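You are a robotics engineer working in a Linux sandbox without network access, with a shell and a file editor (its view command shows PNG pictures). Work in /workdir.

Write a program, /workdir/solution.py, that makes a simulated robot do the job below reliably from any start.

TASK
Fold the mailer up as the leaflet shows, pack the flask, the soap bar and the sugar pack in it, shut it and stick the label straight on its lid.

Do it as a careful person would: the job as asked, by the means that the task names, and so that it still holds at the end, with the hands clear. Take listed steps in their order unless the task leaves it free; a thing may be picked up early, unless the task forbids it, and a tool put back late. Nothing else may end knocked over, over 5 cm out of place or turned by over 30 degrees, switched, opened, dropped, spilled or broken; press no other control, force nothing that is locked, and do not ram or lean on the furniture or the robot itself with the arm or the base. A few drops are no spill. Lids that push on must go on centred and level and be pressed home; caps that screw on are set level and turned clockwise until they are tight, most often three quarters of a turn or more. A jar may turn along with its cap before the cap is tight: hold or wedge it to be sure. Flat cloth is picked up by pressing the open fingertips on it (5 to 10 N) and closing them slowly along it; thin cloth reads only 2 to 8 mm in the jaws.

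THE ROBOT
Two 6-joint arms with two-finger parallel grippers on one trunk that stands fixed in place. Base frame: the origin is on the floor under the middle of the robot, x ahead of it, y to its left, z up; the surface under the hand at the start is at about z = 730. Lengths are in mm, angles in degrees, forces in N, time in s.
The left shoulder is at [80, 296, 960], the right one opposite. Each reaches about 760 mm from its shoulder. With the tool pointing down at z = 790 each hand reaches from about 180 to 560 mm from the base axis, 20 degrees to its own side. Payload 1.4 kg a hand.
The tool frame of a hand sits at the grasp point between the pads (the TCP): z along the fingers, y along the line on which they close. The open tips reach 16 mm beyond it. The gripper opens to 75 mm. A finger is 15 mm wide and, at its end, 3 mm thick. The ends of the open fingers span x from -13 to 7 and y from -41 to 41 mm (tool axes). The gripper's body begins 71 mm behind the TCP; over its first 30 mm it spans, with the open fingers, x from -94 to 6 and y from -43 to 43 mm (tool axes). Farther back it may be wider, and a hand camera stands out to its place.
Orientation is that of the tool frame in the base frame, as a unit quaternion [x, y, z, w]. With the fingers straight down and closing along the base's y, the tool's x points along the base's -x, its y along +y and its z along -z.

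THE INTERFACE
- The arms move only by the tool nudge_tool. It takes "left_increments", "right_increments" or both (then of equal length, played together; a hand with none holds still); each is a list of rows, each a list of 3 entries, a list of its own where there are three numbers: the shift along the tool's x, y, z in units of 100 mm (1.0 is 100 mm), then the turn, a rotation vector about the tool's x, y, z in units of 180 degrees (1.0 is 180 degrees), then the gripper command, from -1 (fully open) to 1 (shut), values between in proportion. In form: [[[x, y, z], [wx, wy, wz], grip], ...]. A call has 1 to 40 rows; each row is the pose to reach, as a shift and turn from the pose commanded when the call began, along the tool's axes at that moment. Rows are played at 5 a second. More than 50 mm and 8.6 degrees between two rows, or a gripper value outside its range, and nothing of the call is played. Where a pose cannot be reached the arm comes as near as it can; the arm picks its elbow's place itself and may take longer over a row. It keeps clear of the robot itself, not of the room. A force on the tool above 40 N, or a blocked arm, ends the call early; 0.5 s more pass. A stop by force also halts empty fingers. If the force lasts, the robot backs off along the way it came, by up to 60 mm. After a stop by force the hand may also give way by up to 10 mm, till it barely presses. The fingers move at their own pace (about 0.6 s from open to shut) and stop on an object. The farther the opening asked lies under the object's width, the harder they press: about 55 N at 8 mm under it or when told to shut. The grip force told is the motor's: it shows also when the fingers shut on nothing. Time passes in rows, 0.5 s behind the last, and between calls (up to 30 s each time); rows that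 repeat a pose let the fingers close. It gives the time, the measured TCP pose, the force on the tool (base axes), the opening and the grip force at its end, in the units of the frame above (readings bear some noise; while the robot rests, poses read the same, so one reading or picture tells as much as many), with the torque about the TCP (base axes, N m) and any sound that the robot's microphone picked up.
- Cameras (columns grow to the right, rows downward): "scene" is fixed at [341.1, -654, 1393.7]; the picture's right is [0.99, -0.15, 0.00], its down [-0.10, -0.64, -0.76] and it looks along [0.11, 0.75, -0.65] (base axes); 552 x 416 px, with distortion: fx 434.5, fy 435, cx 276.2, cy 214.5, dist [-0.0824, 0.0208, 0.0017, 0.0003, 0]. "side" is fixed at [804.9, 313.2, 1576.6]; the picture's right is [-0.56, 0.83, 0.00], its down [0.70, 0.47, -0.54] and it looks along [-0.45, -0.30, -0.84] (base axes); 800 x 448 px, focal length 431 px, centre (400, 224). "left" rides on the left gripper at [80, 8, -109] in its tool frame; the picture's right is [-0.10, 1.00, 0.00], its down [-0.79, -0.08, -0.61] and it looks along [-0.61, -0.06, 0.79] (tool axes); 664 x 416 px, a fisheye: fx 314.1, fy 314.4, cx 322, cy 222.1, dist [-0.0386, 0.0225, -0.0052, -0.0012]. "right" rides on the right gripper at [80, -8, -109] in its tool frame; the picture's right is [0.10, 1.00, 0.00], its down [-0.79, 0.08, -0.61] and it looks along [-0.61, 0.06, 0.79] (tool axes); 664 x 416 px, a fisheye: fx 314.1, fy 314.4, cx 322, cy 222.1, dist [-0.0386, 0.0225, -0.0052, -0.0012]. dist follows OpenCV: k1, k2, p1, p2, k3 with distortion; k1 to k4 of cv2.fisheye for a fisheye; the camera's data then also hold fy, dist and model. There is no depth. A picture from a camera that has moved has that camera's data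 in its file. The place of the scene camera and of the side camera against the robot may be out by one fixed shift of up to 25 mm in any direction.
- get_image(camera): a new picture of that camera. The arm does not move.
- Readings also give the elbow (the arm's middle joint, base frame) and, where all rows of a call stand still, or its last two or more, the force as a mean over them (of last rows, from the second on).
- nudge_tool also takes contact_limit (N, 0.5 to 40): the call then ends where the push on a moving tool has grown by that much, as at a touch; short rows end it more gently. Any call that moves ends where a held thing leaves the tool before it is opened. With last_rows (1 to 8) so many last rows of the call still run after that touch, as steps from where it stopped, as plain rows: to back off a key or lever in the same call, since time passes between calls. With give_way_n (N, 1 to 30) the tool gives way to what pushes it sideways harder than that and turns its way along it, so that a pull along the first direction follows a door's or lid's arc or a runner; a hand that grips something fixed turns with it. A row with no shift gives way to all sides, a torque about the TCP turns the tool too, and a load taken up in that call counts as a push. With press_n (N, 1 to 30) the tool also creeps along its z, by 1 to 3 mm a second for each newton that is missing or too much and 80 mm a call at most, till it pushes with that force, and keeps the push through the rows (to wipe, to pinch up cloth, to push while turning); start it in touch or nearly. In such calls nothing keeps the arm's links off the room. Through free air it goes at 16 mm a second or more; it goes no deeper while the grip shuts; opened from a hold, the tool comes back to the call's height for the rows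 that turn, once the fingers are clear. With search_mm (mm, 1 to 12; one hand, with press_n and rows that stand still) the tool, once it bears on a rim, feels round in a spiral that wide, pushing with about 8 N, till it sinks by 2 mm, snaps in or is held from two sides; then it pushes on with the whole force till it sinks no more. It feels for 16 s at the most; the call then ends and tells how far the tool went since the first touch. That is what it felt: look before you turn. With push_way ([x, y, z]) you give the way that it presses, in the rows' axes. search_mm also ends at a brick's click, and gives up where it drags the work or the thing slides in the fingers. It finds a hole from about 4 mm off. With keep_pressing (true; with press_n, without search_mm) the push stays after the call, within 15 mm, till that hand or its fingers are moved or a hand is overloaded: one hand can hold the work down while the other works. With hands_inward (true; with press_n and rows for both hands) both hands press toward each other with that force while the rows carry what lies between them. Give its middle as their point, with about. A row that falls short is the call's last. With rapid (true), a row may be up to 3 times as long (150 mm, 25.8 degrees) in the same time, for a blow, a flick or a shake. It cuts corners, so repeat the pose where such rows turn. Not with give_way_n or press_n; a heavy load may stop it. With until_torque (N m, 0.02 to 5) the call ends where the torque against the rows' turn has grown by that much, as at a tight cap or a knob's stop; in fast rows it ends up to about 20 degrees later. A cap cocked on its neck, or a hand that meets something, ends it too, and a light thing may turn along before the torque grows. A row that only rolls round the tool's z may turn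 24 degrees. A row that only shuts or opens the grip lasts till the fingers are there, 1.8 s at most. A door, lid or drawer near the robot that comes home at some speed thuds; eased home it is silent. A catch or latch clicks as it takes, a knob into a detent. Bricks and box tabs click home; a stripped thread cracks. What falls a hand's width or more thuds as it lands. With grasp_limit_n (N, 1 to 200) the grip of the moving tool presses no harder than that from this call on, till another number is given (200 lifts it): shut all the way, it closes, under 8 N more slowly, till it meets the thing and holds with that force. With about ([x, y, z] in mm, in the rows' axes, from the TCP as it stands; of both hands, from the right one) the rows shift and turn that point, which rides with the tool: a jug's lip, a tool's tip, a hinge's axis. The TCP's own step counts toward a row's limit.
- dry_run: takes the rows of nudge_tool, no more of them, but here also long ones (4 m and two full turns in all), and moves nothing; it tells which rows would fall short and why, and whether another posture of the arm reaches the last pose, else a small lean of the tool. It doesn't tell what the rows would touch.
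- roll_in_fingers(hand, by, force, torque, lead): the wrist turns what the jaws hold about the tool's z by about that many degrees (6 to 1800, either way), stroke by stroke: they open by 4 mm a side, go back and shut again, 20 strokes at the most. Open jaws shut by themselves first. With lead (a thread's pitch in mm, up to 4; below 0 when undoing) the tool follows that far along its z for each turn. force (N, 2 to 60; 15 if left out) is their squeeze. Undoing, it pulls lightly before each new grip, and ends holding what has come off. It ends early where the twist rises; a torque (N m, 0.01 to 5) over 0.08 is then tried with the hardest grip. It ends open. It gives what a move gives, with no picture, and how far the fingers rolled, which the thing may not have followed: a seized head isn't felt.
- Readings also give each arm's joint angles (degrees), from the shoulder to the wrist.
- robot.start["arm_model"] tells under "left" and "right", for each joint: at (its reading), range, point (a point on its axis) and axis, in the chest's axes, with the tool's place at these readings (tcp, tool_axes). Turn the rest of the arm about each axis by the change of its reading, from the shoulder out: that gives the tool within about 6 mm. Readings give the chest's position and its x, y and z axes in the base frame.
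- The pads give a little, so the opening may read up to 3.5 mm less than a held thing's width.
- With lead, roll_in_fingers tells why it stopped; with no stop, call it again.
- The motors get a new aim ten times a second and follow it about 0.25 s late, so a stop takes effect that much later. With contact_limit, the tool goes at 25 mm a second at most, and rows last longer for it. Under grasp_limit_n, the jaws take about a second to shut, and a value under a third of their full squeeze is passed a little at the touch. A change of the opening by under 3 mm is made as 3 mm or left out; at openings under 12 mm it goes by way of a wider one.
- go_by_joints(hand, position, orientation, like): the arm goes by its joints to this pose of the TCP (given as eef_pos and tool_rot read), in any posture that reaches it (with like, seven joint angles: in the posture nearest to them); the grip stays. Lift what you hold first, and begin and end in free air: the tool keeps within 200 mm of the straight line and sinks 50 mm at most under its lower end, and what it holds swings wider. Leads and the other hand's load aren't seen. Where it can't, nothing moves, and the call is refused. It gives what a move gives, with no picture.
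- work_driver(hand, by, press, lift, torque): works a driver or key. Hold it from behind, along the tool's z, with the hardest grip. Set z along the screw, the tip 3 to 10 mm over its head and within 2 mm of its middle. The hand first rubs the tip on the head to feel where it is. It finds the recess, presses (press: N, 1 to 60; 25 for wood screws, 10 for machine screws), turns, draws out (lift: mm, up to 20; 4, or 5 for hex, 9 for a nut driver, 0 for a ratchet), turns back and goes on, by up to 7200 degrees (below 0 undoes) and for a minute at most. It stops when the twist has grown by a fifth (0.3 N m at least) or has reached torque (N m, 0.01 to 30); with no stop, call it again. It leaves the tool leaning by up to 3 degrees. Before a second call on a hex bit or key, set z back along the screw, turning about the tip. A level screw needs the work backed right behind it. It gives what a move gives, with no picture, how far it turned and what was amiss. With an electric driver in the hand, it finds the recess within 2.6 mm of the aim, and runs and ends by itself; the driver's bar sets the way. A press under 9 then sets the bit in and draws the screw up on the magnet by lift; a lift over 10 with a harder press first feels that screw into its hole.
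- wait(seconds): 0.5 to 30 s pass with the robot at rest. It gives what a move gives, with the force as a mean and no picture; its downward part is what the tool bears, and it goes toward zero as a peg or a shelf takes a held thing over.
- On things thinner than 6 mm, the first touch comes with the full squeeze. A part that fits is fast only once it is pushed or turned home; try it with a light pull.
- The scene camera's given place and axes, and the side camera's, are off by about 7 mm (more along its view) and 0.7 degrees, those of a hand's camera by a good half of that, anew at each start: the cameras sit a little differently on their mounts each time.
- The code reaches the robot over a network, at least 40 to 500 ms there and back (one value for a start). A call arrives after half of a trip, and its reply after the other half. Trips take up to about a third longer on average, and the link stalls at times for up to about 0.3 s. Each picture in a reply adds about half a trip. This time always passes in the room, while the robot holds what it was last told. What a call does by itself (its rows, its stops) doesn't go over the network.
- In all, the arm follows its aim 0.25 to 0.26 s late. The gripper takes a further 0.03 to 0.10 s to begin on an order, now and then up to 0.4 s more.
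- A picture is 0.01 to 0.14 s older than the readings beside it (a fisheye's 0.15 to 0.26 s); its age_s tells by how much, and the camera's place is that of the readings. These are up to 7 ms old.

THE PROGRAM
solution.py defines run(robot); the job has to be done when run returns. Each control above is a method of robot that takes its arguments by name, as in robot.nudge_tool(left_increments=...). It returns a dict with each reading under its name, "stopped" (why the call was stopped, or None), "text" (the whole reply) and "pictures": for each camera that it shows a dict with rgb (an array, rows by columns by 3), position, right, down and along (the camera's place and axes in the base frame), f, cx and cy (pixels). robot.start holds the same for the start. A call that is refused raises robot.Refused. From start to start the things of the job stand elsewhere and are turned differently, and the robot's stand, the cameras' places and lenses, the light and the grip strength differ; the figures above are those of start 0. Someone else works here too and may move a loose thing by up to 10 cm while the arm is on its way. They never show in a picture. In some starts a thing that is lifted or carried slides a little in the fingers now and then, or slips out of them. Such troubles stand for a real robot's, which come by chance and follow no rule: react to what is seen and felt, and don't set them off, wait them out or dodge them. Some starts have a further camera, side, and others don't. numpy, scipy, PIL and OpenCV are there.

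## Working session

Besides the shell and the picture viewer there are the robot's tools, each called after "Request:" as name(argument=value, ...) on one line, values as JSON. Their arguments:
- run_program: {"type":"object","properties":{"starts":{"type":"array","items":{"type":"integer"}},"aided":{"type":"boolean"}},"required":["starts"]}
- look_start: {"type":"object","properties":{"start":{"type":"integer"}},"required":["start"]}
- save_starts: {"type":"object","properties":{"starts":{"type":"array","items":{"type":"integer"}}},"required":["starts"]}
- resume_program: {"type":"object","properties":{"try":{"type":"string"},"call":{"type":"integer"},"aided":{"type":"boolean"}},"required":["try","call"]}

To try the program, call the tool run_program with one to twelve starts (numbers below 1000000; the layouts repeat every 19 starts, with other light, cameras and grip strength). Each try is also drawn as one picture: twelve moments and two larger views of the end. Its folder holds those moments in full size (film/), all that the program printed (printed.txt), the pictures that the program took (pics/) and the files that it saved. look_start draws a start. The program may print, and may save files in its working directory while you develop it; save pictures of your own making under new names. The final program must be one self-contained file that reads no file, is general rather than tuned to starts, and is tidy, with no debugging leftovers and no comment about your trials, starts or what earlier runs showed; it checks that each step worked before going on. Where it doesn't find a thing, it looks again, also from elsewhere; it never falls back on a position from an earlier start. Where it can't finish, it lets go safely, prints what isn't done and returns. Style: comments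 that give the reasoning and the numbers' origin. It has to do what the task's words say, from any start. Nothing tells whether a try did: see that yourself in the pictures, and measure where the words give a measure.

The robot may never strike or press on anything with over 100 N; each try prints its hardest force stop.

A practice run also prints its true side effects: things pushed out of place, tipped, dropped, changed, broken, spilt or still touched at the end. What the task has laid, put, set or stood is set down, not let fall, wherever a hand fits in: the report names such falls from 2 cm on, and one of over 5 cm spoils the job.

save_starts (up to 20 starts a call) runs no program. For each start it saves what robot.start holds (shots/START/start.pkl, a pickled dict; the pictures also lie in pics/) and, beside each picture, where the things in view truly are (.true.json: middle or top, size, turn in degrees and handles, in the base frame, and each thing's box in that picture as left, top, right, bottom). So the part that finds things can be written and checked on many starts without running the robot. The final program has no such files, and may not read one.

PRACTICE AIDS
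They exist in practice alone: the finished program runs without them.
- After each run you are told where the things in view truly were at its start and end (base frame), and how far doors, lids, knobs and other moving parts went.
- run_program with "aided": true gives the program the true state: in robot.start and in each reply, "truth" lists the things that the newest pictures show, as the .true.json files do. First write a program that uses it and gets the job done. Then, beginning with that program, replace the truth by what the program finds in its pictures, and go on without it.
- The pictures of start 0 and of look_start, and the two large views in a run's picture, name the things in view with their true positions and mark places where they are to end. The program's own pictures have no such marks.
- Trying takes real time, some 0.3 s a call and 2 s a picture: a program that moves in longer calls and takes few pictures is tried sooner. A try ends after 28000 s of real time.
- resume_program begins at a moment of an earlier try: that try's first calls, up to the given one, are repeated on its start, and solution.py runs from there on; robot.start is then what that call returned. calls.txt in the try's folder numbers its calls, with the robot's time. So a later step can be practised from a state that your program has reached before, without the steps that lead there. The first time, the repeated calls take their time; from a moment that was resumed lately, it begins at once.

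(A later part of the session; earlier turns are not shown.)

Request:
run_program(starts=[0,1,3,4,5,6,7,11,13,17], aided=true)

```text
start 0: the program ran to its end; ended at 213 s after 93 calls; force stops 0; side effects: none; picture: runs/089_start0/film.png
truly, at the start (base frame, mm): mailer middle [371.0, 35.0, 731.0], turned -127.0 degrees; flask middle [413.0, 320.0, 740.0], turned -149.0 degrees; mailer inside top [374.0, 33.0, 733.0], turned -127.0 degrees; soap bar middle [638.0, 232.0, 740.0], turned -177.0 degrees; sugar pack middle [545.0, 276.0, 740.0], turned 113.0 degrees; label middle [491.0, -295.0, 805.0], turned -98.0 degrees; mailer right outer wall middle [290.0, -72.0, 731.0], turned to -0.0 degrees (shut 90.0, open 0.0); mailer right wall top middle [268.0, -100.0, 731.0], turned to 0.0 degrees (shut 90.0, open 0.0); mailer right front ear middle [224.0, -12.0, 731.0], turned to -0.0 degrees (shut 90.0, open 0.0); mailer right inner wall middle [248.0, -128.0, 731.0], turned to 0.0 degrees (shut 90.0, open 0.0); mailer left front ear middle [376.0, 190.0, 731.0], turned to -0.0 degrees (shut 90.0, open 0.0); mailer right back ear middle [366.0, -119.0, 731.0], turned to 0.0 degrees (shut 90.0, open 0.0); mailer front wall middle [299.0, 90.0, 731.0], turned to 0.0 degrees (shut 90.0, open 0.0); mailer left outer wall middle [453.0, 143.0, 731.0], turned to -0.0 degrees (shut 90.0, open 0.0); mailer left wall top middle [474.0, 171.0, 731.0], turned to 0.0 degrees (shut 90.0, open 0.0); mailer back wall middle [443.0, -20.0, 731.0], turned to -0.0 degrees (shut 90.0, open 0.0)
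truly, at the end (base frame, mm): mailer middle [378.0, 26.0, 732.0], turned -129.0 degrees; flask middle [413.0, 320.0, 740.0], turned -149.0 degrees; mailer inside top [381.0, 23.0, 733.0], turned -129.0 degrees; soap bar middle [638.0, 232.0, 740.0], turned -177.0 degrees; sugar pack middle [545.0, 276.0, 740.0], turned 113.0 degrees; label middle [435.0, -37.0, 734.0], turned -130.0 degrees; label feeder middle [550.0, -303.0, 767.0], turned -98.0 degrees; mailer left front ear middle [387.0, 180.0, 732.0], turned to 0.0 degrees (shut 90.0, open 0.0); mailer right lid wing middle [446.0, -177.0, 732.0], turned to 0.0 degrees (shut 90.0, open 0.0); mailer right inner wall middle [250.0, -134.0, 732.0], turned to -0.1 degrees (shut 90.0, open 0.0); mailer right back ear middle [369.0, -129.0, 732.0], turned to 0.1 degrees (shut 90.0, open 0.0); mailer right wall top middle [272.0, -107.0, 732.0], turned to -0.1 degrees (shut 90.0, open 0.0); mailer left inner wall middle [505.0, 185.0, 732.0], turned to 0.0 degrees (shut 90.0, open 0.0); mailer left wall top middle [484.0, 158.0, 732.0], turned to 0.0 degrees (shut 90.0, open 0.0); mailer left outer wall middle [462.0, 131.0, 732.0], turned to -0.0 degrees (shut 90.0, open 0.0); mailer right outer wall middle [294.0, -80.0, 732.0], turned to 0.1 degrees (shut 90.0, open 0.0)
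truly, parts that move: mailer right outer wall turns from 90 (shut) to 0 (open) degrees: -0 at the start, -0 to 0.1 on the way, 0.1 at the end; mailer right wall top turns from 90 (shut) to 0 (open) degrees: 0 at the start, -0.2 to 0 on the way, -0.1 at the end; mailer right front ear turns from 90 (shut) to 0 (open) degrees: -0 at the start, -0 to -0 on the way, 0 at the end; mailer right inner wall turns from 90 (shut) to 0 (open) degrees: 0 at the start, -0.1 to 0 on the way, -0.1 at the end; mailer left front ear turns from 90 (shut) to 0 (open) degrees: -0 at the start, -0 to -0 on the way, 0 at the end; mailer right back ear turns from 90 (shut) to 0 (open) degrees: 0 at the start, 0 to 0.1 on the way, 0.1 at the end; mailer front wall turns from 90 (shut) to 0 (open) degrees: 0 at the start, 0 to 0 on the way, 0 at the end; mailer left outer wall turns from 90 (shut) to 0 (open) degrees: -0 at the start, -0 to 0.3 on the way, -0 at the end

start 1: the program ran to its end; ended at 197 s after 85 calls; force stops 0; side effects: none; picture: runs/089_start1/film.png
truly, at the start (base frame, mm): mailer middle [359.0, 7.0, 731.0], turned -103.0 degrees; flask middle [289.0, 307.0, 740.0], turned -63.0 degrees; mailer inside top [363.0, 6.0, 733.0], turned -103.0 degrees; soap bar middle [563.0, 183.0, 740.0], turned 19.0 degrees; sugar pack middle [430.0, 386.0, 740.0], turned -178.0 degrees; label middle [481.0, -375.0, 805.0], turned -118.0 degrees; mailer right front ear middle [243.0, -96.0, 731.0], turned to -0.0 degrees (shut 90.0, open 0.0); mailer front wall middle [271.0, 27.0, 731.0], turned to 0.0 degrees (shut 90.0, open 0.0); mailer right outer wall middle [328.0, -125.0, 731.0], turned to -0.0 degrees (shut 90.0, open 0.0); mailer right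 wall top middle [320.0, -159.0, 731.0], turned to 0.0 degrees (shut 90.0, open 0.0); mailer left front ear middle [301.0, 150.0, 731.0], turned to -0.0 degrees (shut 90.0, open 0.0); mailer left inner wall middle [406.0, 205.0, 731.0], turned to 0.0 degrees (shut 90.0, open 0.0); mailer left wall top middle [398.0, 172.0, 731.0], turned to 0.0 degrees (shut 90.0, open 0.0); mailer right inner wall middle [312.0, -192.0, 731.0], turned to 0.0 degrees (shut 90.0, open 0.0); mailer left outer wall middle [390.0, 138.0, 731.0], turned to -0.0 degrees (shut 90.0, open 0.0); mailer right back ear middle [417.0, -137.0, 731.0], turned to 0.0 degrees (shut 90.0, open 0.0)
truly, at the end (base frame, mm): mailer middle [359.0, 6.0, 732.0], turned -103.0 degrees; flask middle [289.0, 307.0, 740.0], turned -63.0 degrees; mailer inside top [362.0, 5.0, 733.0], turned -103.0 degrees; soap bar middle [563.0, 183.0, 740.0], turned 19.0 degrees; sugar pack middle [430.0, 386.0, 740.0], turned -178.0 degrees; label middle [442.0, -26.0, 733.0], turned -102.0 degrees; mailer right inner wall middle [312.0, -193.0, 732.0], turned to -0.0 degrees (shut 90.0, open 0.0); label feeder middle [534.0, -403.0, 767.0], turned -118.0 degrees; mailer left inner wall middle [406.0, 204.0, 732.0], turned to -0.0 degrees (shut 90.0, open 0.0); mailer right wall top middle [319.0, -160.0, 732.0], turned to -0.0 degrees (shut 90.0, open 0.0); mailer left wall top middle [398.0, 171.0, 732.0], turned to 0.0 degrees (shut 90.0, open 0.0); mailer left front ear middle [301.0, 149.0, 732.0], turned to 0.0 degrees (shut 90.0, open 0.0); mailer right outer wall middle [327.0, -126.0, 732.0], turned to 0.0 degrees (shut 90.0, open 0.0); mailer left outer wall middle [390.0, 137.0, 732.0], turned to 0.0 degrees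 (shut 90.0, open 0.0); mailer right back ear middle [416.0, -138.0, 732.0], turned to 0.0 degrees (shut 90.0, open 0.0); mailer right front ear middle [243.0, -97.0, 732.0], turned to 0.0 degrees (shut 90.0, open 0.0)
truly, parts that move: mailer right front ear turns from 90 (shut) to 0 (open) degrees: -0 at the start, -0 to -0 on the way, 0 at the end; mailer front wall turns from 90 (shut) to 0 (open) degrees: 0 at the start, 0 to 0 on the way, 0 at the end; mailer right outer wall turns from 90 (shut) to 0 (open) degrees: -0 at the start, -0 to -0 on the way, 0 at the end; mailer right wall top turns from 90 (shut) to 0 (open) degrees: 0 at the start, 0 to 0 on the way, -0 at the end; mailer left front ear turns from 90 (shut) to 0 (open) degrees: -0 at the start, -0 to -0 on the way, 0 at the end; mailer left inner wall turns from 90 (shut) to 0 (open) degrees: 0 at the start, 0 to 0 on the way, -0 at the end; mailer left wall top turns from 90 (shut) to 0 (open) degrees: 0 at the start, 0 to 0 on the way, 0 at the end; mailer right inner wall turns from 90 (shut) to 0 (open) degrees: 0 at the start, 0 to 0 on the way, -0 at the end

start 3: the program ran to its end; ended at 228 s after 96 calls; force stops 0; side effects: none; picture: runs/089_start3/film.png
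truly, at the start (base frame, mm): mailer middle [279.0, 22.0, 731.0], turned -87.0 degrees; flask middle [273.0, 367.0, 740.0], turned 125.0 degrees; mailer inside top [283.0, 22.0, 733.0], turned -87.0 degrees; soap bar middle [460.0, 218.0, 740.0], turned -92.0 degrees; sugar pack middle [591.0, 226.0, 740.0], turned -151.0 degrees; label middle [549.0, -324.0, 805.0], turned -121.0 degrees; mailer right outer wall middle [287.0, -113.0, 731.0], turned to 0.0 degrees (shut 90.0, open 0.0); mailer right back ear middle [376.0, -99.0, 731.0], turned to 0.0 degrees (shut 90.0, open 0.0); mailer right wall top middle [289.0, -148.0, 731.0], turned to -0.0 degrees (shut 90.0, open 0.0); mailer right inner wall middle [291.0, -182.0, 732.0], turned to 0.0 degrees (shut 90.0, open 0.0); mailer left back ear middle [361.0, 153.0, 731.0], turned to 0.0 degrees (shut 90.0, open 0.0); mailer left wall top middle [269.0, 192.0, 731.0], turned to -0.0 degrees (shut 90.0, open 0.0); mailer left inner wall middle [267.0, 226.0, 732.0], turned to 0.0 degrees (shut 90.0, open 0.0); mailer left outer wall middle [271.0, 157.0, 731.0], turned to 0.0 degrees (shut 90.0, open 0.0); mailer right front ear middle [198.0, -109.0, 731.0], turned to -0.0 degrees (shut 90.0, open 0.0); mailer back wall middle [370.0, 27.0, 731.0], turned to -0.0 degrees (shut 90.0, open 0.0)
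truly, at the end (base frame, mm): mailer middle [281.0, 23.0, 732.0], turned -87.0 degrees; flask middle [273.0, 367.0, 740.0], turned 125.0 degrees; mailer inside top [285.0, 23.0, 733.0], turned -87.0 degrees; soap bar middle [460.0, 218.0, 740.0], turned -92.0 degrees; sugar pack middle [591.0, 226.0, 740.0], turned -151.0 degrees; label middle [358.0, 6.0, 733.0], turned -76.0 degrees; mailer left inner wall middle [270.0, 226.0, 732.0], turned to 0.0 degrees (shut 90.0, open 0.0); mailer left wall top middle [272.0, 192.0, 732.0], turned to 0.0 degrees (shut 90.0, open 0.0); mailer right inner wall middle [293.0, -181.0, 732.0], turned to 0.0 degrees (shut 90.0, open 0.0); mailer left outer wall middle [274.0, 157.0, 732.0], turned to 0.0 degrees (shut 90.0, open 0.0); mailer left back ear middle [364.0, 154.0, 732.0], turned to 0.0 degrees (shut 90.0, open 0.0); mailer right wall top middle [291.0, -147.0, 732.0], turned to 0.0 degrees (shut 90.0, open 0.0); label feeder middle [600.0, -355.0, 767.0], turned -121.0 degrees; mailer left front ear middle [185.0, 144.0, 732.0], turned to 0.0 degrees (shut 90.0, open 0.0); mailer left lid wing middle [455.0, 148.0, 732.0], turned to 0.0 degrees (shut 90.0, open 0.0); mailer right outer wall middle [289.0, -112.0, 732.0], turned to 0.0 degrees (shut 90.0, open 0.0)
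truly, parts that move: mailer right outer wall turns from 90 (shut) to 0 (open) degrees: 0 at the start, 0 to 0 on the way, 0 at the end; mailer right back ear turns from 90 (shut) to 0 (open) degrees: 0 at the start, 0 to 0 on the way, 0 at the end; mailer right wall top turns from 90 (shut) to 0 (open) degrees: -0 at the start, -0 to -0 on the way, 0 at the end; mailer right inner wall turns from 90 (shut) to 0 (open) degrees: 0 at the start, 0 to 0 on the way, 0 at the end; mailer left back ear turns from 90 (shut) to 0 (open) degrees: 0 at the start, 0 to 0 on the way, 0 at the end; mailer left wall top turns from 90 (shut) to 0 (open) degrees: -0 at the start, -0 to -0 on the way, 0 at the end; mailer left inner wall turns from 90 (shut) to 0 (open) degrees: 0 at the start, 0 to 0 on the way, 0 at the end; mailer left outer wall turns from 90 (shut) to 0 (open) degrees: 0 at the start, 0 to 0 on the way, 0 at the end

start 4: the program ran to its end; ended at 213 s after 93 calls; force stops 0; side effects: none; picture: runs/089_start4/film.png
truly, at the start (base frame, mm): mailer middle [370.0, -72.0, 731.0], turned -112.0 degrees; flask middle [427.0, 319.0, 740.0], turned -148.0 degrees; mailer inside top [373.0, -74.0, 733.0], turned -112.0 degrees; soap bar middle [370.0, 218.0, 740.0], turned -178.0 degrees; sugar pack middle [587.0, 138.0, 740.0], turned 60.0 degrees; label middle [586.0, -353.0, 805.0], turned -101.0 degrees; mailer left inner wall middle [445.0, 118.0, 731.0], turned to 0.0 degrees (shut 90.0, open 0.0); mailer left wall top middle [432.0, 86.0, 731.0], turned to 0.0 degrees (shut 90.0, open 0.0); mailer left front ear middle [333.0, 78.0, 731.0], turned to -0.0 degrees (shut 90.0, open 0.0); mailer left outer wall middle [420.0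, 53.0, 731.0], turned to -0.0 degrees (shut 90.0, open 0.0); mailer left back ear middle [499.0, 12.0, 731.0], turned to 0.0 degrees (shut 90.0, open 0.0); mailer right inner wall middle [294.0, -262.0, 731.0], turned to 0.0 degrees (shut 90.0, open 0.0); mailer front wall middle [286.0, -39.0, 731.0], turned to 0.0 degrees (shut 90.0, open 0.0); mailer right wall top middle [307.0, -230.0, 731.0], turned to 0.0 degrees (shut 90.0, open 0.0); mailer right outer wall middle [320.0, -198.0, 731.0], turned to -0.0 degrees (shut 90.0, open 0.0); mailer right back ear middle [406.0, -222.0, 731.0], turned to 0.0 degrees (shut 90.0, open 0.0)
truly, at the end (base frame, mm): mailer middle [372.0, -72.0, 732.0], turned -112.0 degrees; flask middle [427.0, 319.0, 740.0], turned -148.0 degrees; mailer inside top [376.0, -74.0, 733.0], turned -112.0 degrees; soap bar middle [370.0, 218.0, 740.0], turned -178.0 degrees; sugar pack middle [587.0, 138.0, 740.0], turned 60.0 degrees; label middle [430.0, -128.0, 733.0], turned -134.0 degrees; mailer right inner wall middle [296.0, -262.0, 732.0], turned to -0.0 degrees (shut 90.0, open 0.0); mailer right wall top middle [309.0, -230.0, 732.0], turned to -0.0 degrees (shut 90.0, open 0.0); mailer right back ear middle [408.0, -223.0, 732.0], turned to 0.0 degrees (shut 90.0, open 0.0); mailer right outer wall middle [322.0, -198.0, 732.0], turned to 0.0 degrees (shut 90.0, open 0.0); mailer right lid wing middle [497.0, -246.0, 732.0], turned to 0.0 degrees (shut 90.0, open 0.0); mailer right front ear middle [242.0, -157.0, 732.0], turned to 0.0 degrees (shut 90.0, open 0.0); mailer left inner wall middle [448.0, 117.0, 732.0], turned to -0.0 degrees (shut 90.0, open 0.0); mailer left front ear middle [336.0, 78.0, 732.0], turned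 to 0.0 degrees (shut 90.0, open 0.0); mailer back wall middle [456.0, -106.0, 731.0], turned to -0.0 degrees (shut 90.0, open 0.0); label feeder middle [645.0, -365.0, 767.0], turned -101.0 degrees
truly, parts that move: mailer left inner wall turns from 90 (shut) to 0 (open) degrees: 0 at the start, 0 to 0 on the way, -0 at the end; mailer left wall top turns from 90 (shut) to 0 (open) degrees: 0 at the start, 0 to 0 on the way, 0 at the end; mailer left front ear turns from 90 (shut) to 0 (open) degrees: -0 at the start, -0 to -0 on the way, 0 at the end; mailer left outer wall turns from 90 (shut) to 0 (open) degrees: -0 at the start, -0 to -0 on the way, 0 at the end; mailer left back ear turns from 90 (shut) to 0 (open) degrees: 0 at the start, 0 to 0 on the way, 0 at the end; mailer right inner wall turns from 90 (shut) to 0 (open) degrees: 0 at the start, 0 to 0 on the way, -0 at the end; mailer front wall turns from 90 (shut) to 0 (open) degrees: 0 at the start, 0 to 0 on the way, -0 at the end; mailer right wall top turns from 90 (shut) to 0 (open) degrees: 0 at the start, 0 to 0 on the way, -0 at the end

start 5: the program ran to its end; ended at 193 s after 85 calls; force stops 0; side effects: none; picture: runs/089_start5/film.png
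truly, at the start (base frame, mm): mailer middle [300.0, -69.0, 731.0], turned -109.0 degrees; flask middle [366.0, 363.0, 740.0], turned 14.0 degrees; mailer inside top [304.0, -70.0, 733.0], turned -109.0 degrees; soap bar middle [527.0, 206.0, 740.0], turned -82.0 degrees; sugar pack middle [340.0, 210.0, 740.0], turned 99.0 degrees; label middle [388.0, -403.0, 805.0], turned -102.0 degrees; mailer left inner wall middle [367.0, 124.0, 731.0], turned to 0.0 degrees (shut 90.0, open 0.0); mailer back wall middle [385.0, -99.0, 731.0], turned to -0.0 degrees (shut 90.0, open 0.0); mailer right outer wall middle [256.0, -196.0, 731.0], turned to -0.0 degrees (shut 90.0, open 0.0); mailer left wall top middle [356.0, 92.0, 731.0], turned to 0.0 degrees (shut 90.0, open 0.0); mailer right back ear middle [343.0, -217.0, 731.0], turned to 0.0 degrees (shut 90.0, open 0.0); mailer front wall middle [215.0, -39.0, 731.0], turned to 0.0 degrees (shut 90.0, open 0.0); mailer left outer wall middle [344.0, 59.0, 731.0], turned to -0.0 degrees (shut 90.0, open 0.0); mailer right wall top middle [244.0, -229.0, 731.0], turned to 0.0 degrees (shut 90.0, open 0.0); mailer left front ear middle [257.0, 80.0, 731.0], turned to -0.0 degrees (shut 90.0, open 0.0); mailer right front ear middle [174.0, -159.0, 731.0], turned to -0.0 degrees (shut 90.0, open 0.0)
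truly, at the end (base frame, mm): mailer middle [302.0, -70.0, 732.0], turned -109.0 degrees; flask middle [366.0, 363.0, 740.0], turned 14.0 degrees; mailer inside top [306.0, -72.0, 733.0], turned -109.0 degrees; soap bar middle [527.0, 206.0, 740.0], turned -82.0 degrees; sugar pack middle [340.0, 210.0, 740.0], turned 99.0 degrees; label middle [383.0, -107.0, 733.0], turned -107.0 degrees; label feeder middle [447.0, -415.0, 767.0], turned -102.0 degrees; mailer right inner wall middle [236.0, -263.0, 732.0], turned to -0.0 degrees (shut 90.0, open 0.0); mailer right wall top middle [247.0, -231.0, 732.0], turned to -0.0 degrees (shut 90.0, open 0.0); mailer right back ear middle [346.0, -218.0, 732.0], turned to 0.0 degrees (shut 90.0, open 0.0); mailer right outer wall middle [258.0, -198.0, 732.0], turned to 0.0 degrees (shut 90.0, open 0.0); mailer right lid wing middle [435.0, -238.0, 732.0], turned to 0.0 degrees (shut 90.0, open 0.0); mailer right front ear middle [177.0, -161.0, 732.0], turned to 0.0 degrees (shut 90.0, open 0.0); mailer left inner wall middle [368.0, 123.0, 732.0], turned to -0.0 degrees (shut 90.0, open 0.0); mailer back wall middle [388.0, -99.0, 732.0], turned to -0.0 degrees (shut 90.0, open 0.0); mailer lid middle [472.0, -128.0, 732.0], turned to 0.0 degrees (shut 90.0, open 0.0)
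truly, parts that move: mailer left inner wall turns from 90 (shut) to 0 (open) degrees: 0 at the start, 0 to 0 on the way, -0 at the end; mailer back wall turns from 90 (shut) to 0 (open) degrees: -0 at the start, -0 to -0 on the way, -0 at the end; mailer right outer wall turns from 90 (shut) to 0 (open) degrees: -0 at the start, -0 to -0 on the way, 0 at the end; mailer left wall top turns from 90 (shut) to 0 (open) degrees: 0 at the start, 0 to 0 on the way, 0 at the end; mailer right back ear turns from 90 (shut) to 0 (open) degrees: 0 at the start, 0 to 0 on the way, 0 at the end; mailer front wall turns from 90 (shut) to 0 (open) degrees: 0 at the start, 0 to 0 on the way, 0 at the end; mailer left outer wall turns from 90 (shut) to 0 (open) degrees: -0 at the start, -0 to -0 on the way, 0 at the end; mailer right wall top turns from 90 (shut) to 0 (open) degrees: 0 at the start, 0 to 0 on the way, -0 at the end

start 6: the program ran to its end; ended at 228 s after 93 calls; force stops 0; side effects: none; picture: runs/089_start6/film.png
truly, at the start (base frame, mm): mailer middle [334.0, -68.0, 731.0], turned -99.0 degrees; flask middle [465.0, 206.0, 740.0], turned -18.0 degrees; mailer inside top [338.0, -68.0, 733.0], turned -99.0 degrees; soap bar middle [653.0, 300.0, 740.0], turned 170.0 degrees; sugar pack middle [236.0, 383.0, 740.0], turned 83.0 degrees; label middle [301.0, -401.0, 805.0], turned -102.0 degrees; mailer right outer wall middle [313.0, -201.0, 731.0], turned to -0.0 degrees (shut 90.0, open 0.0); mailer front wall middle [245.0, -54.0, 731.0], turned to 0.0 degrees (shut 90.0, open 0.0); mailer right front ear middle [226.0, -179.0, 731.0], turned to -0.0 degrees (shut 90.0, open 0.0); mailer right wall top middle [308.0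, -236.0, 731.0], turned to 0.0 degrees (shut 90.0, open 0.0); mailer right back ear middle [402.0, -206.0, 731.0], turned to 0.0 degrees (shut 90.0, open 0.0); mailer back wall middle [423.0, -82.0, 731.0], turned to -0.0 degrees (shut 90.0, open 0.0); mailer left inner wall middle [365.0, 134.0, 731.0], turned to 0.0 degrees (shut 90.0, open 0.0); mailer right inner wall middle [302.0, -269.0, 731.0], turned to 0.0 degrees (shut 90.0, open 0.0); mailer left wall top middle [360.0, 100.0, 731.0], turned to 0.0 degrees (shut 90.0, open 0.0); mailer left outer wall middle [355.0, 66.0, 731.0], turned to -0.0 degrees (shut 90.0, open 0.0)
truly, at the end (base frame, mm): mailer middle [335.0, -68.0, 731.0], turned -99.0 degrees; flask middle [465.0, 206.0, 740.0], turned -18.0 degrees; mailer inside top [339.0, -68.0, 733.0], turned -99.0 degrees; soap bar middle [653.0, 300.0, 740.0], turned 170.0 degrees; sugar pack middle [236.0, 383.0, 740.0], turned 83.0 degrees; label middle [406.0, -106.0, 733.0], turned -112.0 degrees; label feeder middle [360.0, -413.0, 767.0], turned -102.0 degrees; mailer right inner wall middle [304.0, -270.0, 732.0], turned to -0.0 degrees (shut 90.0, open 0.0); mailer right wall top middle [309.0, -236.0, 732.0], turned to -0.0 degrees (shut 90.0, open 0.0); mailer right outer wall middle [314.0, -201.0, 732.0], turned to 0.0 degrees (shut 90.0, open 0.0); mailer right back ear middle [404.0, -206.0, 732.0], turned to 0.0 degrees (shut 90.0, open 0.0); mailer right front ear middle [228.0, -179.0, 732.0], turned to -0.0 degrees (shut 90.0, open 0.0); mailer left inner wall middle [367.0, 134.0, 732.0], turned to -0.0 degrees (shut 90.0, open 0.0); mailer right lid wing middle [495.0, -210.0, 732.0], turned to 0.0 degrees (shut 90.0, open 0.0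); mailer left wall top middle [361.0, 100.0, 732.0], turned to -0.0 degrees (shut 90.0, open 0.0); mailer left front ear middle [267.0, 71.0, 732.0], turned to -0.0 degrees (shut 90.0, open 0.0)
truly, parts that move: mailer right outer wall turns from 90 (shut) to 0 (open) degrees: -0 at the start, -0 to -0 on the way, 0 at the end; mailer front wall turns from 90 (shut) to 0 (open) degrees: 0 at the start, 0 to 0 on the way, 0 at the end; mailer right front ear turns from 90 (shut) to 0 (open) degrees: -0 at the start, -0 to -0 on the way, -0 at the end; mailer right wall top turns from 90 (shut) to 0 (open) degrees: 0 at the start, 0 to 0 on the way, -0 at the end; mailer right back ear turns from 90 (shut) to 0 (open) degrees: 0 at the start, 0 to 0 on the way, 0 at the end; mailer back wall turns from 90 (shut) to 0 (open) degrees: -0 at the start, -0 to -0 on the way, -0 at the end; mailer left inner wall turns from 90 (shut) to 0 (open) degrees: 0 at the start, 0 to 0 on the way, -0 at the end; mailer right inner wall turns from 90 (shut) to 0 (open) degrees: 0 at the start, 0 to 0 on the way, -0 at the end

start 7: the program ran to its end; ended at 217 s after 93 calls; force stops 0; side effects: none; picture: runs/089_start7/film.png
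truly, at the start (base frame, mm): mailer middle [311.0, -53.0, 731.0], turned -98.0 degrees; flask middle [297.0, 385.0, 740.0], turned 133.0 degrees; mailer inside top [315.0, -53.0, 733.0], turned -98.0 degrees; soap bar middle [556.0, 238.0, 740.0], turned 155.0 degrees; sugar pack middle [401.0, 263.0, 740.0], turned 10.0 degrees; label middle [304.0, -356.0, 805.0], turned -110.0 degrees; mailer back wall middle [401.0, -66.0, 731.0], turned to -0.0 degrees (shut 90.0, open 0.0); mailer front wall middle [222.0, -40.0, 731.0], turned to 0.0 degrees (shut 90.0, open 0.0); mailer right outer wall middle [292.0, -187.0, 731.0], turned to -0.0 degrees (shut 90.0, open 0.0); mailer right back ear middle [382.0, -190.0, 731.0], turned to 0.0 degrees (shut 90.0, open 0.0); mailer right front ear middle [205.0, -165.0, 731.0], turned to -0.0 degrees (shut 90.0, open 0.0); mailer left outer wall middle [330.0, 81.0, 731.0], turned to -0.0 degrees (shut 90.0, open 0.0); mailer right wall top middle [287.0, -221.0, 731.0], turned to 0.0 degrees (shut 90.0, open 0.0); mailer left back ear middle [417.0, 59.0, 731.0], turned to 0.0 degrees (shut 90.0, open 0.0); mailer lid middle [489.0, -78.0, 731.0], turned to -0.0 degrees (shut 90.0, open 0.0); mailer left front ear middle [241.0, 85.0, 731.0], turned to -0.0 degrees (shut 90.0, open 0.0)
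truly, at the end (base frame, mm): mailer middle [301.0, -54.0, 732.0], turned -101.0 degrees; flask middle [297.0, 385.0, 740.0], turned 133.0 degrees; mailer inside top [305.0, -55.0, 733.0], turned -101.0 degrees; soap bar middle [556.0, 238.0, 740.0], turned 155.0 degrees; sugar pack middle [401.0, 263.0, 740.0], turned 10.0 degrees; label middle [389.0, -84.0, 733.0], turned -102.0 degrees; label feeder middle [360.0, -377.0, 767.0], turned -110.0 degrees; mailer right inner wall middle [261.0, -254.0, 732.0], turned to -0.0 degrees (shut 90.0, open 0.0); mailer right wall top middle [268.0, -221.0, 732.0], turned to -0.0 degrees (shut 90.0, open 0.0); mailer right back ear middle [364.0, -196.0, 732.0], turned to 0.1 degrees (shut 90.0, open 0.0); mailer right outer wall middle [274.0, -187.0, 732.0], turned to 0.0 degrees (shut 90.0, open 0.0); mailer right lid wing middle [455.0, -203.0, 732.0], turned to 0.1 degrees (shut 90.0, open 0.0); mailer left inner wall middle [341.0, 146.0, 732.0], turned to -0.0 degrees (shut 90.0, open 0.0); mailer right front ear middle [189.0, -161.0, 732.0], turned to 0.0 degrees (shut 90.0, open 0.0); mailer left wall top middle [334.0, 112.0, 732.0], turned to 0.0 degrees (shut 90.0, open 0.0); mailer left front ear middle [238.0, 87.0, 732.0], turned to 0.1 degrees (shut 90.0, open 0.0)
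truly, parts that move: mailer back wall turns from 90 (shut) to 0 (open) degrees: -0 at the start, -0 to -0 on the way, -0 at the end; mailer front wall turns from 90 (shut) to 0 (open) degrees: 0 at the start, 0 to 0 on the way, -0 at the end; mailer right outer wall turns from 90 (shut) to 0 (open) degrees: -0 at the start, -0 to -0 on the way, 0 at the end; mailer right back ear turns from 90 (shut) to 0 (open) degrees: 0 at the start, 0 to 0.1 on the way, 0.1 at the end; mailer right front ear turns from 90 (shut) to 0 (open) degrees: -0 at the start, -0 to -0 on the way, 0 at the end; mailer left outer wall turns from 90 (shut) to 0 (open) degrees: -0 at the start, -0 to 0.1 on the way, -0 at the end; mailer right wall top turns from 90 (shut) to 0 (open) degrees: 0 at the start, 0 to 0 on the way, -0 at the end; mailer left back ear turns from 90 (shut) to 0 (open) degrees: 0 at the start, 0 to 0.1 on the way, 0.1 at the end

start 11: the program ran to its end; ended at 217 s after 85 calls; force stops 0; side effects: none; picture: runs/089_start11/film.png
truly, at the start (base frame, mm): mailer middle [330.0, -24.0, 732.0], turned -73.0 degrees; flask middle [256.0, 361.0, 740.0], turned -165.0 degrees; mailer inside top [334.0, -23.0, 733.0], turned -73.0 degrees; soap bar middle [439.0, 330.0, 740.0], turned -91.0 degrees; sugar pack middle [508.0, 229.0, 740.0], turned 16.0 degrees; label middle [283.0, -303.0, 805.0], turned -111.0 degrees; mailer front wall middle [244.0, -50.0, 732.0], turned to 0.0 degrees (shut 90.0, open 0.0); mailer right front ear middle [282.0, -171.0, 732.0], turned to 0.0 degrees (shut 90.0, open 0.0); mailer left inner wall middle [271.0, 171.0, 732.0], turned to 0.0 degrees (shut 90.0, open 0.0); mailer left wall top middle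 [281.0, 138.0, 732.0], turned to 0.0 degrees (shut 90.0, open 0.0); mailer left front ear middle [208.0, 71.0, 732.0], turned to 0.0 degrees (shut 90.0, open 0.0); mailer right outer wall middle [369.0, -153.0, 732.0], turned to 0.0 degrees (shut 90.0, open 0.0); mailer left outer wall middle [291.0, 105.0, 732.0], turned to 0.0 degrees (shut 90.0, open 0.0); mailer back wall middle [417.0, 2.0, 732.0], turned to -0.0 degrees (shut 90.0, open 0.0); mailer left back ear middle [379.0, 122.0, 732.0], turned to 0.0 degrees (shut 90.0, open 0.0); mailer right wall top middle [380.0, -187.0, 732.0], turned to -0.0 degrees (shut 90.0, open 0.0)
truly, at the end (base frame, mm): mailer middle [327.0, -16.0, 732.0], turned -76.0 degrees; flask middle [256.0, 361.0, 740.0], turned -165.0 degrees; mailer inside top [331.0, -15.0, 733.0], turned -76.0 degrees; soap bar middle [439.0, 330.0, 740.0], turned -91.0 degrees; sugar pack middle [508.0, 229.0, 740.0], turned 16.0 degrees; label middle [414.0, -10.0, 733.0], turned -77.0 degrees; label feeder middle [339.0, -325.0, 767.0], turned -111.0 degrees; mailer right inner wall middle [376.0, -214.0, 732.0], turned to -0.0 degrees (shut 90.0, open 0.0); mailer left inner wall middle [278.0, 182.0, 732.0], turned to 0.0 degrees (shut 90.0, open 0.0); mailer right wall top middle [368.0, -181.0, 732.0], turned to -0.0 degrees (shut 90.0, open 0.0); mailer right front ear middle [271.0, -160.0, 732.0], turned to 0.0 degrees (shut 90.0, open 0.0); mailer left wall top middle [286.0, 149.0, 732.0], turned to 0.0 degrees (shut 90.0, open 0.0); mailer right outer wall middle [359.0, -147.0, 732.0], turned to 0.0 degrees (shut 90.0, open 0.0); mailer left back ear middle [383.0, 128.0, 732.0], turned to 0.3 degrees (shut 90.0, open 0.0);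 mailer left outer wall middle [294.0, 115.0, 732.0], turned to 0.2 degrees (shut 90.0, open 0.0); mailer left lid wing middle [474.0, 139.0, 732.0], turned to 0.2 degrees (shut 90.0, open 0.0)
truly, parts that move: mailer front wall turns from 90 (shut) to 0 (open) degrees: 0 at the start, 0 to 0.1 on the way, 0.1 at the end; mailer right front ear turns from 90 (shut) to 0 (open) degrees: 0 at the start, 0 to 0 on the way, 0 at the end; mailer left inner wall turns from 90 (shut) to 0 (open) degrees: 0 at the start, 0 to 0 on the way, 0 at the end; mailer left wall top turns from 90 (shut) to 0 (open) degrees: 0 at the start, 0 to 0 on the way, 0 at the end; mailer left front ear turns from 90 (shut) to 0 (open) degrees: 0 at the start, 0 to 0 on the way, 0 at the end; mailer right outer wall turns from 90 (shut) to 0 (open) degrees: 0 at the start, 0 to 0 on the way, 0 at the end; mailer left outer wall turns from 90 (shut) to 0 (open) degrees: 0 at the start, 0 to 0.3 on the way, 0.2 at the end; mailer back wall turns from 90 (shut) to 0 (open) degrees: -0 at the start, -0.1 to -0 on the way, -0 at the end

start 13: the program ran to its end; ended at 223 s after 96 calls; force stops 0; side effects: none; picture: runs/089_start13/film.png
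truly, at the start (base frame, mm): mailer middle [283.0, -17.0, 731.0], turned -114.0 degrees; flask middle [287.0, 398.0, 740.0], turned -154.0 degrees; mailer inside top [287.0, -19.0, 733.0], turned -114.0 degrees; soap bar middle [598.0, 385.0, 740.0], turned 64.0 degrees; sugar pack middle [529.0, 215.0, 740.0], turned -71.0 degrees; label middle [279.0, -311.0, 805.0], turned -106.0 degrees; mailer back wall middle [366.0, -54.0, 731.0], turned to -0.0 degrees (shut 90.0, open 0.0); mailer right back ear middle [313.0, -169.0, 731.0], turned to 0.0 degrees (shut 90.0, open 0.0); mailer right outer wall middle [228.0, -141.0, 731.0], turned to -0.0 degrees (shut 90.0, open 0.0); mailer lid middle [447.0, -90.0, 731.0], turned to -0.0 degrees (shut 90.0, open 0.0); mailer right wall top middle [214.0, -173.0, 731.0], turned to 0.0 degrees (shut 90.0, open 0.0); mailer left inner wall middle [366.0, 169.0, 731.0], turned to 0.0 degrees (shut 90.0, open 0.0); mailer right lid wing middle [401.0, -196.0, 731.0], turned to 0.0 degrees (shut 90.0, open 0.0); mailer front wall middle [200.0, 19.0, 731.0], turned to 0.0 degrees (shut 90.0, open 0.0); mailer left back ear middle [416.0, 62.0, 731.0], turned to 0.0 degrees (shut 90.0, open 0.0); mailer left wall top middle [352.0, 138.0, 731.0], turned to 0.0 degrees (shut 90.0, open 0.0)
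truly, at the end (base frame, mm): mailer middle [286.0, -18.0, 732.0], turned -114.0 degrees; flask middle [287.0, 398.0, 740.0], turned -154.0 degrees; mailer inside top [290.0, -20.0, 733.0], turned -114.0 degrees; soap bar middle [598.0, 385.0, 740.0], turned 64.0 degrees; sugar pack middle [529.0, 215.0, 740.0], turned -71.0 degrees; label middle [351.0, -70.0, 734.0], turned -133.0 degrees; label feeder middle [336.0, -327.0, 767.0], turned -106.0 degrees; mailer right inner wall middle [204.0, -205.0, 732.0], turned to -0.0 degrees (shut 90.0, open 0.0); mailer right back ear middle [317.0, -169.0, 732.0], turned to 0.0 degrees (shut 90.0, open 0.0); mailer right lid wing middle [405.0, -196.0, 732.0], turned to 0.0 degrees (shut 90.0, open 0.0); mailer left inner wall middle [368.0, 169.0, 732.0], turned to -0.0 degrees (shut 90.0, open 0.0); mailer right wall top middle [218.0, -173.0, 732.0], turned to -0.0 degrees (shut 90.0, open 0.0); mailer left wall top middle [355.0, 138.0, 732.0], turned to -0.0 degrees (shut 90.0, open 0.0); mailer right outer wall middle [232.0, -141.0, 732.0], turned to 0.0 degrees (shut 90.0, open 0.0); mailer left front ear middle [255.0, 133.0, 732.0], turned to -0.0 degrees (shut 90.0, open 0.0); mailer left outer wall middle [341.0, 106.0, 732.0], turned to 0.0 degrees (shut 90.0, open 0.0)
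truly, parts that move: mailer back wall turns from 90 (shut) to 0 (open) degrees: -0 at the start, -0 to -0 on the way, -0 at the end; mailer right back ear turns from 90 (shut) to 0 (open) degrees: 0 at the start, 0 to 0 on the way, 0 at the end; mailer right outer wall turns from 90 (shut) to 0 (open) degrees: -0 at the start, -0 to -0 on the way, 0 at the end; mailer lid turns from 90 (shut) to 0 (open) degrees: -0 at the start, -0 to -0 on the way, 0 at the end; mailer right wall top turns from 90 (shut) to 0 (open) degrees: 0 at the start, 0 to 0 on the way, -0 at the end; mailer left inner wall turns from 90 (shut) to 0 (open) degrees: 0 at the start, 0 to 0 on the way, -0 at the end; mailer right lid wing turns from 90 (shut) to 0 (open) degrees: 0 at the start, 0 to 0 on the way, 0 at the end; mailer front wall turns from 90 (shut) to 0 (open) degrees: 0 at the start, 0 to 0 on the way, -0 at the end

start 17: the program ran to its end; ended at 242 s after 96 calls; force stops 0; side effects: none; picture: runs/089_start17/film.png
truly, at the start (base frame, mm): mailer middle [272.0, 58.0, 731.0], turned -86.0 degrees; flask middle [428.0, 362.0, 740.0], turned -63.0 degrees; mailer inside top [276.0, 58.0, 733.0], turned -86.0 degrees; soap bar middle [545.0, 387.0, 740.0], turned -166.0 degrees; sugar pack middle [405.0, 496.0, 740.0], turned 137.0 degrees; label middle [462.0, -276.0, 805.0], turned -110.0 degrees; mailer right outer wall middle [282.0, -77.0, 731.0], turned to -0.0 degrees (shut 90.0, open 0.0); mailer front wall middle [182.0, 51.0, 731.0], turned to -0.0 degrees (shut 90.0, open 0.0); mailer back wall middle [362.0, 65.0, 731.0], turned to -0.0 degrees (shut 90.0, open 0.0); mailer right front ear middle [192.0, -75.0, 731.0],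 turned to -0.0 degrees (shut 90.0, open 0.0); mailer right wall top middle [284.0, -111.0, 731.0], turned to 0.0 degrees (shut 90.0, open 0.0); mailer right back ear middle [370.0, -61.0, 731.0], turned to 0.0 degrees (shut 90.0, open 0.0); mailer right inner wall middle [287.0, -146.0, 731.0], turned to 0.0 degrees (shut 90.0, open 0.0); mailer left inner wall middle [257.0, 262.0, 731.0], turned to 0.0 degrees (shut 90.0, open 0.0); mailer left outer wall middle [262.0, 193.0, 731.0], turned to -0.0 degrees (shut 90.0, open 0.0); mailer left wall top middle [259.0, 227.0, 731.0], turned to 0.0 degrees (shut 90.0, open 0.0)
truly, at the end (base frame, mm): mailer middle [279.0, 60.0, 732.0], turned -86.0 degrees; flask middle [428.0, 362.0, 740.0], turned -63.0 degrees; mailer inside top [283.0, 60.0, 733.0], turned -86.0 degrees; soap bar middle [545.0, 387.0, 740.0], turned -166.0 degrees; sugar pack middle [405.0, 496.0, 740.0], turned 137.0 degrees; label middle [366.0, 58.0, 734.0], turned -81.0 degrees; mailer left inner wall middle [263.0, 264.0, 732.0], turned to -0.0 degrees (shut 90.0, open 0.0); mailer left wall top middle [266.0, 229.0, 732.0], turned to 0.0 degrees (shut 90.0, open 0.0); mailer left outer wall middle [268.0, 195.0, 732.0], turned to 0.0 degrees (shut 90.0, open 0.0); mailer left back ear middle [358.0, 193.0, 732.0], turned to 0.1 degrees (shut 90.0, open 0.0); label feeder middle [518.0, -297.0, 767.0], turned -110.0 degrees; mailer right inner wall middle [294.0, -143.0, 732.0], turned to -0.0 degrees (shut 90.0, open 0.0); mailer left lid wing middle [449.0, 189.0, 732.0], turned to 0.0 degrees (shut 90.0, open 0.0); mailer left front ear middle [180.0, 179.0, 732.0], turned to 0.0 degrees (shut 90.0, open 0.0); mailer right wall top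 middle [291.0, -109.0, 732.0], turned to -0.0 degrees (shut 90.0, open 0.0); red hose coupling middle [50.0, -549.0, 737.0], turned 90.0 degrees
truly, parts that move: mailer right outer wall turns from 90 (shut) to 0 (open) degrees: -0 at the start, -0 to 0.1 on the way, 0 at the end; mailer front wall turns from 90 (shut) to 0 (open) degrees: -0 at the start, -0 to -0 on the way, -0 at the end; mailer back wall turns from 90 (shut) to 0 (open) degrees: -0 at the start, -0 to -0 on the way, -0 at the end; mailer right front ear turns from 90 (shut) to 0 (open) degrees: -0 at the start, -0 to -0 on the way, -0 at the end; mailer right wall top turns from 90 (shut) to 0 (open) degrees: 0 at the start, 0 to 0 on the way, -0 at the end; mailer right back ear turns from 90 (shut) to 0 (open) degrees: 0 at the start, 0 to 0 on the way, 0 at the end; mailer right inner wall turns from 90 (shut) to 0 (open) degrees: 0 at the start, 0 to 0 on the way, -0 at the end; mailer left inner wall turns from 90 (shut) to 0 (open) degrees: 0 at the start, 0 to 0 on the way, -0 at the end
```

```bash
cd /workdir && export OMP_NUM_THREADS=1; cat > /tmp/lb3.py <<'EOF'
import sys,re; sys.path.insert(0,'/workdir/tools')
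from fast import *
def f(run):
    R=Run(run); n,l=lines(run,r'\] label \d')[-1]; s=f'{run} {l} {[x[1][4:] for x in lines(run,"wrong")]}\n'; R.ref(n); grip=[float(x) for x in l.split()[2:5]]
    for i in range(n+8,min(n+45,max(R.S))):
        if R.S[i][3]=='get_image': s+=f' P{i}'; continue
        if R.S[i][3]!='nudge_tool' or R.hand(i)!='right': continue
        w=R.width(i,'right'); T=R.pose(i,'right'); t=R.TT[i-R.n0]['label']; m=R.TT[i-R.n0]['mailer']; lo=Packer.lower_tip(grip,w); z=np.array([12,90,3]) if n<100 else np.array([12,3,64])
        p=apply(T,lo)-z; L=apply(inv(tpose(m)),t['centre'])-z
        if np.linalg.norm(p)>50: continue
        s+=f" |w{w:.0f} {p[0]:.0f},{p[1]:.0f},{p[2]:.0f} h{wrap(yaw(T)-grip[0]):.0f} L{L[0]:.0f},{L[1]:.0f},{L[2]:.0f} t{t.get('tilt')} y{wrap(t['yaw']-m['yaw']):.0f}"
        if w>50: break
    return s
each(f,sys.argv[1] if len(sys.argv)==2 else sys.argv[1:])
EOF
python3 /tmp/lb3.py 89
```

```text
89:0 [58] label 0 50 0 1 [' wrong -6']
 P68 |w0 -4,-6,40 h0 L-3,1,33 t46 y1 |w0 1,-7,23 h0 L2,2,17 t44 y1 |w0 -0,-12,6 h-0 L2,-1,9 t15 y1 P73 |w21 -1,-14,3 h0 L2,-6,6 t0 y-1 |w28 2,-22,12 h2 L1,-6,7 t0 y-1 P76 |w28 1,-22,10 h2 L1,-6,7 t0 y-1 |w28 4,-23,9 h5 L1,-6,7 t0 y-1 P79 |w28 4,-19,10 h5 L1,-6,7 t0 y-1 |w28 4,-22,11 h7 L1,-6,7 t0 y-1 P82 |w28 3,-22,10 h8 L1,-6,7 t0 y-1 |w28 5,-26,7 h10 L2,-7,6 t0 y-2 |w28 4,-29,3 h10 L2,-7,5 t0 y-1 |w27 3,-29,2 h10 L2,-7,5 t0 y-1 P91 P92
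89:1 [58] label 0 50 0 1 [' wrong -6']
 P68 |w0 -1,-7,38 h-0 L1,1,36 t21 y2 |w0 -1,-7,21 h-0 L-0,2,20 t21 y2 |w0 -4,-10,3 h-0 L-1,1,8 t6 y2 P73 |w22 -1,-10,2 h-0 L-0,1,6 t14 y1 |w28 -1,-20,12 h-0 L-1,1,14 t36 y1 P76 |w28 -3,-21,3 h-0 L-0,1,9 t30 y0 |w28 -2,-20,2 h-0 L-0,1,9 t30 y0 |w56 -4,-48,6 h-0 L0,-1,3 t10 y1
89:3 [58] label 0 50 0 1 [' wrong 6']
 P68 |w0 -0,-5,36 h0 L-0,1,33 t41 y-4 |w0 -2,-3,23 h-0 L-3,3,20 t40 y-4 |w0 -1,-11,8 h0 L-1,-2,11 t36 y-4 P73 |w0 2,-11,18 h-0 L1,-5,16 t40 y-4 |w0 2,-12,8 h5 L1,-5,11 t36 y0 P76 |w22 5,-13,3 h5 L4,-7,8 t10 y-2 |w28 5,-23,12 h5 L4,-14,15 t31 y-4 P79 |w28 4,-24,11 h5 L3,-14,15 t30 y-4 |w28 12,-24,5 h11 L10,-15,11 t18 y9 P82 |w28 13,-24,5 h12 L11,-15,11 t18 y11 |w28 -0,-24,12 h1 L-0,-16,15 t32 y-10 P85 |w28 3,-25,11 h0 L2,-17,14 t30 y-5 |w28 11,-23,4 h11 L10,-15,11 t18 y11 |w28 11,-23,3 h11 L10,-15,11 t19 y11 |w28 11,-23,2 h11 L10,-15,10 t19 y11 |w56 14,-46,5 h12 L8,-14,0 t0 y11
89:4 [58] label 0 50 0 1 [' wrong 0']
 P68 |w0 -0,-6,37 h-0 L1,-4,34 t45 y0 |w0 1,-6,20 h0 L2,-5,18 t45 y0 |w0 -2,-12,7 h-0 L1,-6,11 t44 y0 P73 |w22 0,-11,3 h-0 L3,-7,9 t13 y-7 |w28 -0,-23,12 h-0 L5,-13,15 t35 y-26 P76 |w28 -2,-23,11 h0 L5,-13,15 t36 y-29 |w28 11,-22,6 h11 L18,-11,12 t28 y-23 P79 |w28 8,-24,6 h12 L15,-13,12 t27 y-24 |w28 11,-23,5 h13 L17,-12,12 t26 y-22 P82 |w28 12,-23,6 h14 L18,-12,12 t25 y-21 |w28 13,-24,5 h14 L18,-12,12 t25 y-21 |w28 13,-23,4 h14 L18,-12,12 t25 y-21 |w28 12,-23,4 h14 L18,-12,12 t25 y-21 P91 P92
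89:5 [58] label 0 42 0 0.8 [' wrong 0']
 P68 |w0 -0,-5,37 h-0 L1,2,32 t40 y0 |w0 -3,-6,23 h0 L-1,3,17 t40 y0 |w0 -1,-12,3 h-0 L2,-2,7 t7 y-1 P73 |w22 -0,-12,4 h-0 L0,-0,7 t17 y0 |w28 0,-22,12 h-1 L1,-2,13 t33 y0 P76 |w28 -5,-19,4 h-0 L-3,2,9 t25 y0 |w28 -4,-20,2 h-0 L-3,1,8 t24 y1 |w56 -6,-47,6 h0 L-3,-1,3 t9 y2
89:6 [58] label 0 23 0 1 [' wrong 0']
 P68 |w0 -4,-6,40 h0 L-3,-6,42 t45 y-1 |w0 -0,-7,22 h0 L-1,-7,24 t45 y-1 |w0 2,-14,5 h0 L2,-10,12 t45 y-1 P73 |w22 -0,-14,3 h-0 L-1,-12,11 t21 y-8 |w28 -1,-24,13 h-0 L0,-14,19 t51 y-23 P76 |w28 -1,-24,12 h-0 L1,-14,19 t51 y-24 |w28 13,-25,7 h13 L16,-13,16 t42 y-12 P79 |w28 12,-21,9 h14 L14,-10,17 t41 y-15 |w28 11,-22,8 h14 L15,-10,16 t42 y-15 P82 |w28 14,-24,8 h14 L16,-11,16 t42 y-13 |w28 14,-24,7 h14 L16,-11,16 t42 y-13 |w28 11,-23,4 h14 L15,-9,15 t41 y-11 |w28 12,-23,3 h14 L16,-9,14 t46 y-12 P91 P92
89:7 [58] label 0 23 0 1 [' wrong 0']
 P68 |w0 -2,-6,39 h0 L1,5,29 t47 y-1 |w0 -0,-6,23 h0 L2,6,15 t36 y-1 |w0 -1,-12,6 h0 L0,2,6 t3 y-1 P73 |w22 1,-11,5 h-0 L1,3,5 t3 y-1 |w28 -0,-10,12 h2 L-1,1,13 t1 y-1 P76 |w28 -0,-11,12 h2 L0,2,13 t1 y-1 |w28 0,-9,11 h4 L1,2,12 t1 y-1 P79 |w28 -1,-11,10 h5 L-0,2,11 t1 y-1 |w28 -0,-10,10 h6 L1,2,10 t1 y-1 P82 |w28 0,-11,7 h9 L0,3,8 t0 y-1 |w28 -1,-9,7 h11 L0,3,8 t0 y-1 |w28 -2,-8,4 h12 L0,3,8 t0 y-1 |w28 -2,-8,3 h12 L0,3,8 t0 y-1 |w56 3,-34,6 h11 L1,2,0 t0 y-1
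89:11 [58] label 0 28 0 0.8 [' wrong 0']
 P68 |w0 -3,-5,42 h0 L-1,4,33 t46 y-1 |w0 1,-7,20 h-0 L2,2,14 t35 y-1 |w0 2,-15,3 h-0 L4,-3,6 t1 y-1 P73 |w22 5,-15,3 h-0 L4,-4,5 t1 y-1 |w28 6,-12,11 h2 L3,-3,14 t1 y-1 P76 |w28 6,-18,3 h2 L4,-4,8 t0 y-1 |w28 6,-18,3 h2 L4,-4,8 t0 y-1 |w56 3,-46,6 h3 L3,-4,0 t0 y0
89:13 [58] label 0 28 0 1.0 [' wrong -6']
 P68 |w0 -5,-7,41 h-0 L-5,-3,39 t45 y3 |w0 -0,-7,21 h-0 L1,-3,19 t46 y3 |w0 1,-12,7 h-0 L0,-5,12 t44 y3 P73 |w0 -0,-12,18 h0 L1,-8,17 t44 y3 |w0 -2,-14,7 h-4 L-2,-9,12 t45 y-1 P76 |w22 -2,-14,4 h-5 L0,-7,12 t20 y-12 |w28 -3,-24,11 h-5 L3,-14,16 t37 y-29 P79 |w28 -5,-25,11 h-4 L2,-14,15 t36 y-32 |w28 11,-26,7 h12 L13,-13,13 t27 y-16 P82 |w28 11,-25,7 h13 L14,-13,13 t27 y-14 |w28 12,-25,8 h13 L14,-13,13 t27 y-14 P85 |w28 12,-25,7 h14 L15,-12,13 t27 y-14 |w28 12,-24,7 h14 L15,-12,13 t27 y-14 |w28 9,-23,4 h14 L12,-10,12 t24 y-18 |w28 5,-21,3 h14 L9,-9,11 t25 y-21 |w56 10,-45,5 h14 L9,-9,0 t0 y-19
89:17 [58] label 0 50 0 0.9 [' wrong -6']
 P68 |w0 -2,-5,42 h0 L-5,4,38 t31 y4 |w0 1,-5,21 h0 L-4,3,18 t32 y4 |w0 0,-12,3 h0 L-3,1,8 t9 y4 P73 |w0 0,-13,14 h0 L-2,-1,13 t26 y4 |w0 -1,-12,2 h-2 L-3,1,8 t6 y1 P76 |w22 1,-12,1 h-2 L-3,-0,6 t0 y5 |w27 -6,-19,11 h-2 L-4,-2,7 t0 y5 P79 |w28 -6,-19,11 h-2 L-3,-2,7 t0 y5 |w28 -7,-18,12 h-6 L-4,-2,8 t0 y5 P82 |w28 -6,-16,11 h-7 L-4,-2,8 t0 y5 |w28 -6,-15,12 h-11 L-3,-2,8 t0 y4 P85 |w28 -6,-23,8 h-12 L-2,-3,6 t0 y4 |w28 -6,-19,11 h-14 L-3,-2,7 t0 y5 |w27 -7,-26,2 h-15 L-3,-3,6 t0 y4 |w27 -8,-24,1 h-15 L-3,-2,6 t0 y4 P94 P95
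```

```bash
cd /workdir && export OMP_NUM_THREADS=1; python3 /tmp/lp.py 89:4:68 89:4:73 89:4:76 89:1:68 89:1:73 89:1:76 89:17:68 89:17:76 89:17:79 89:6:68 89:6:73 89:6:76
```

```text
(no output)
```

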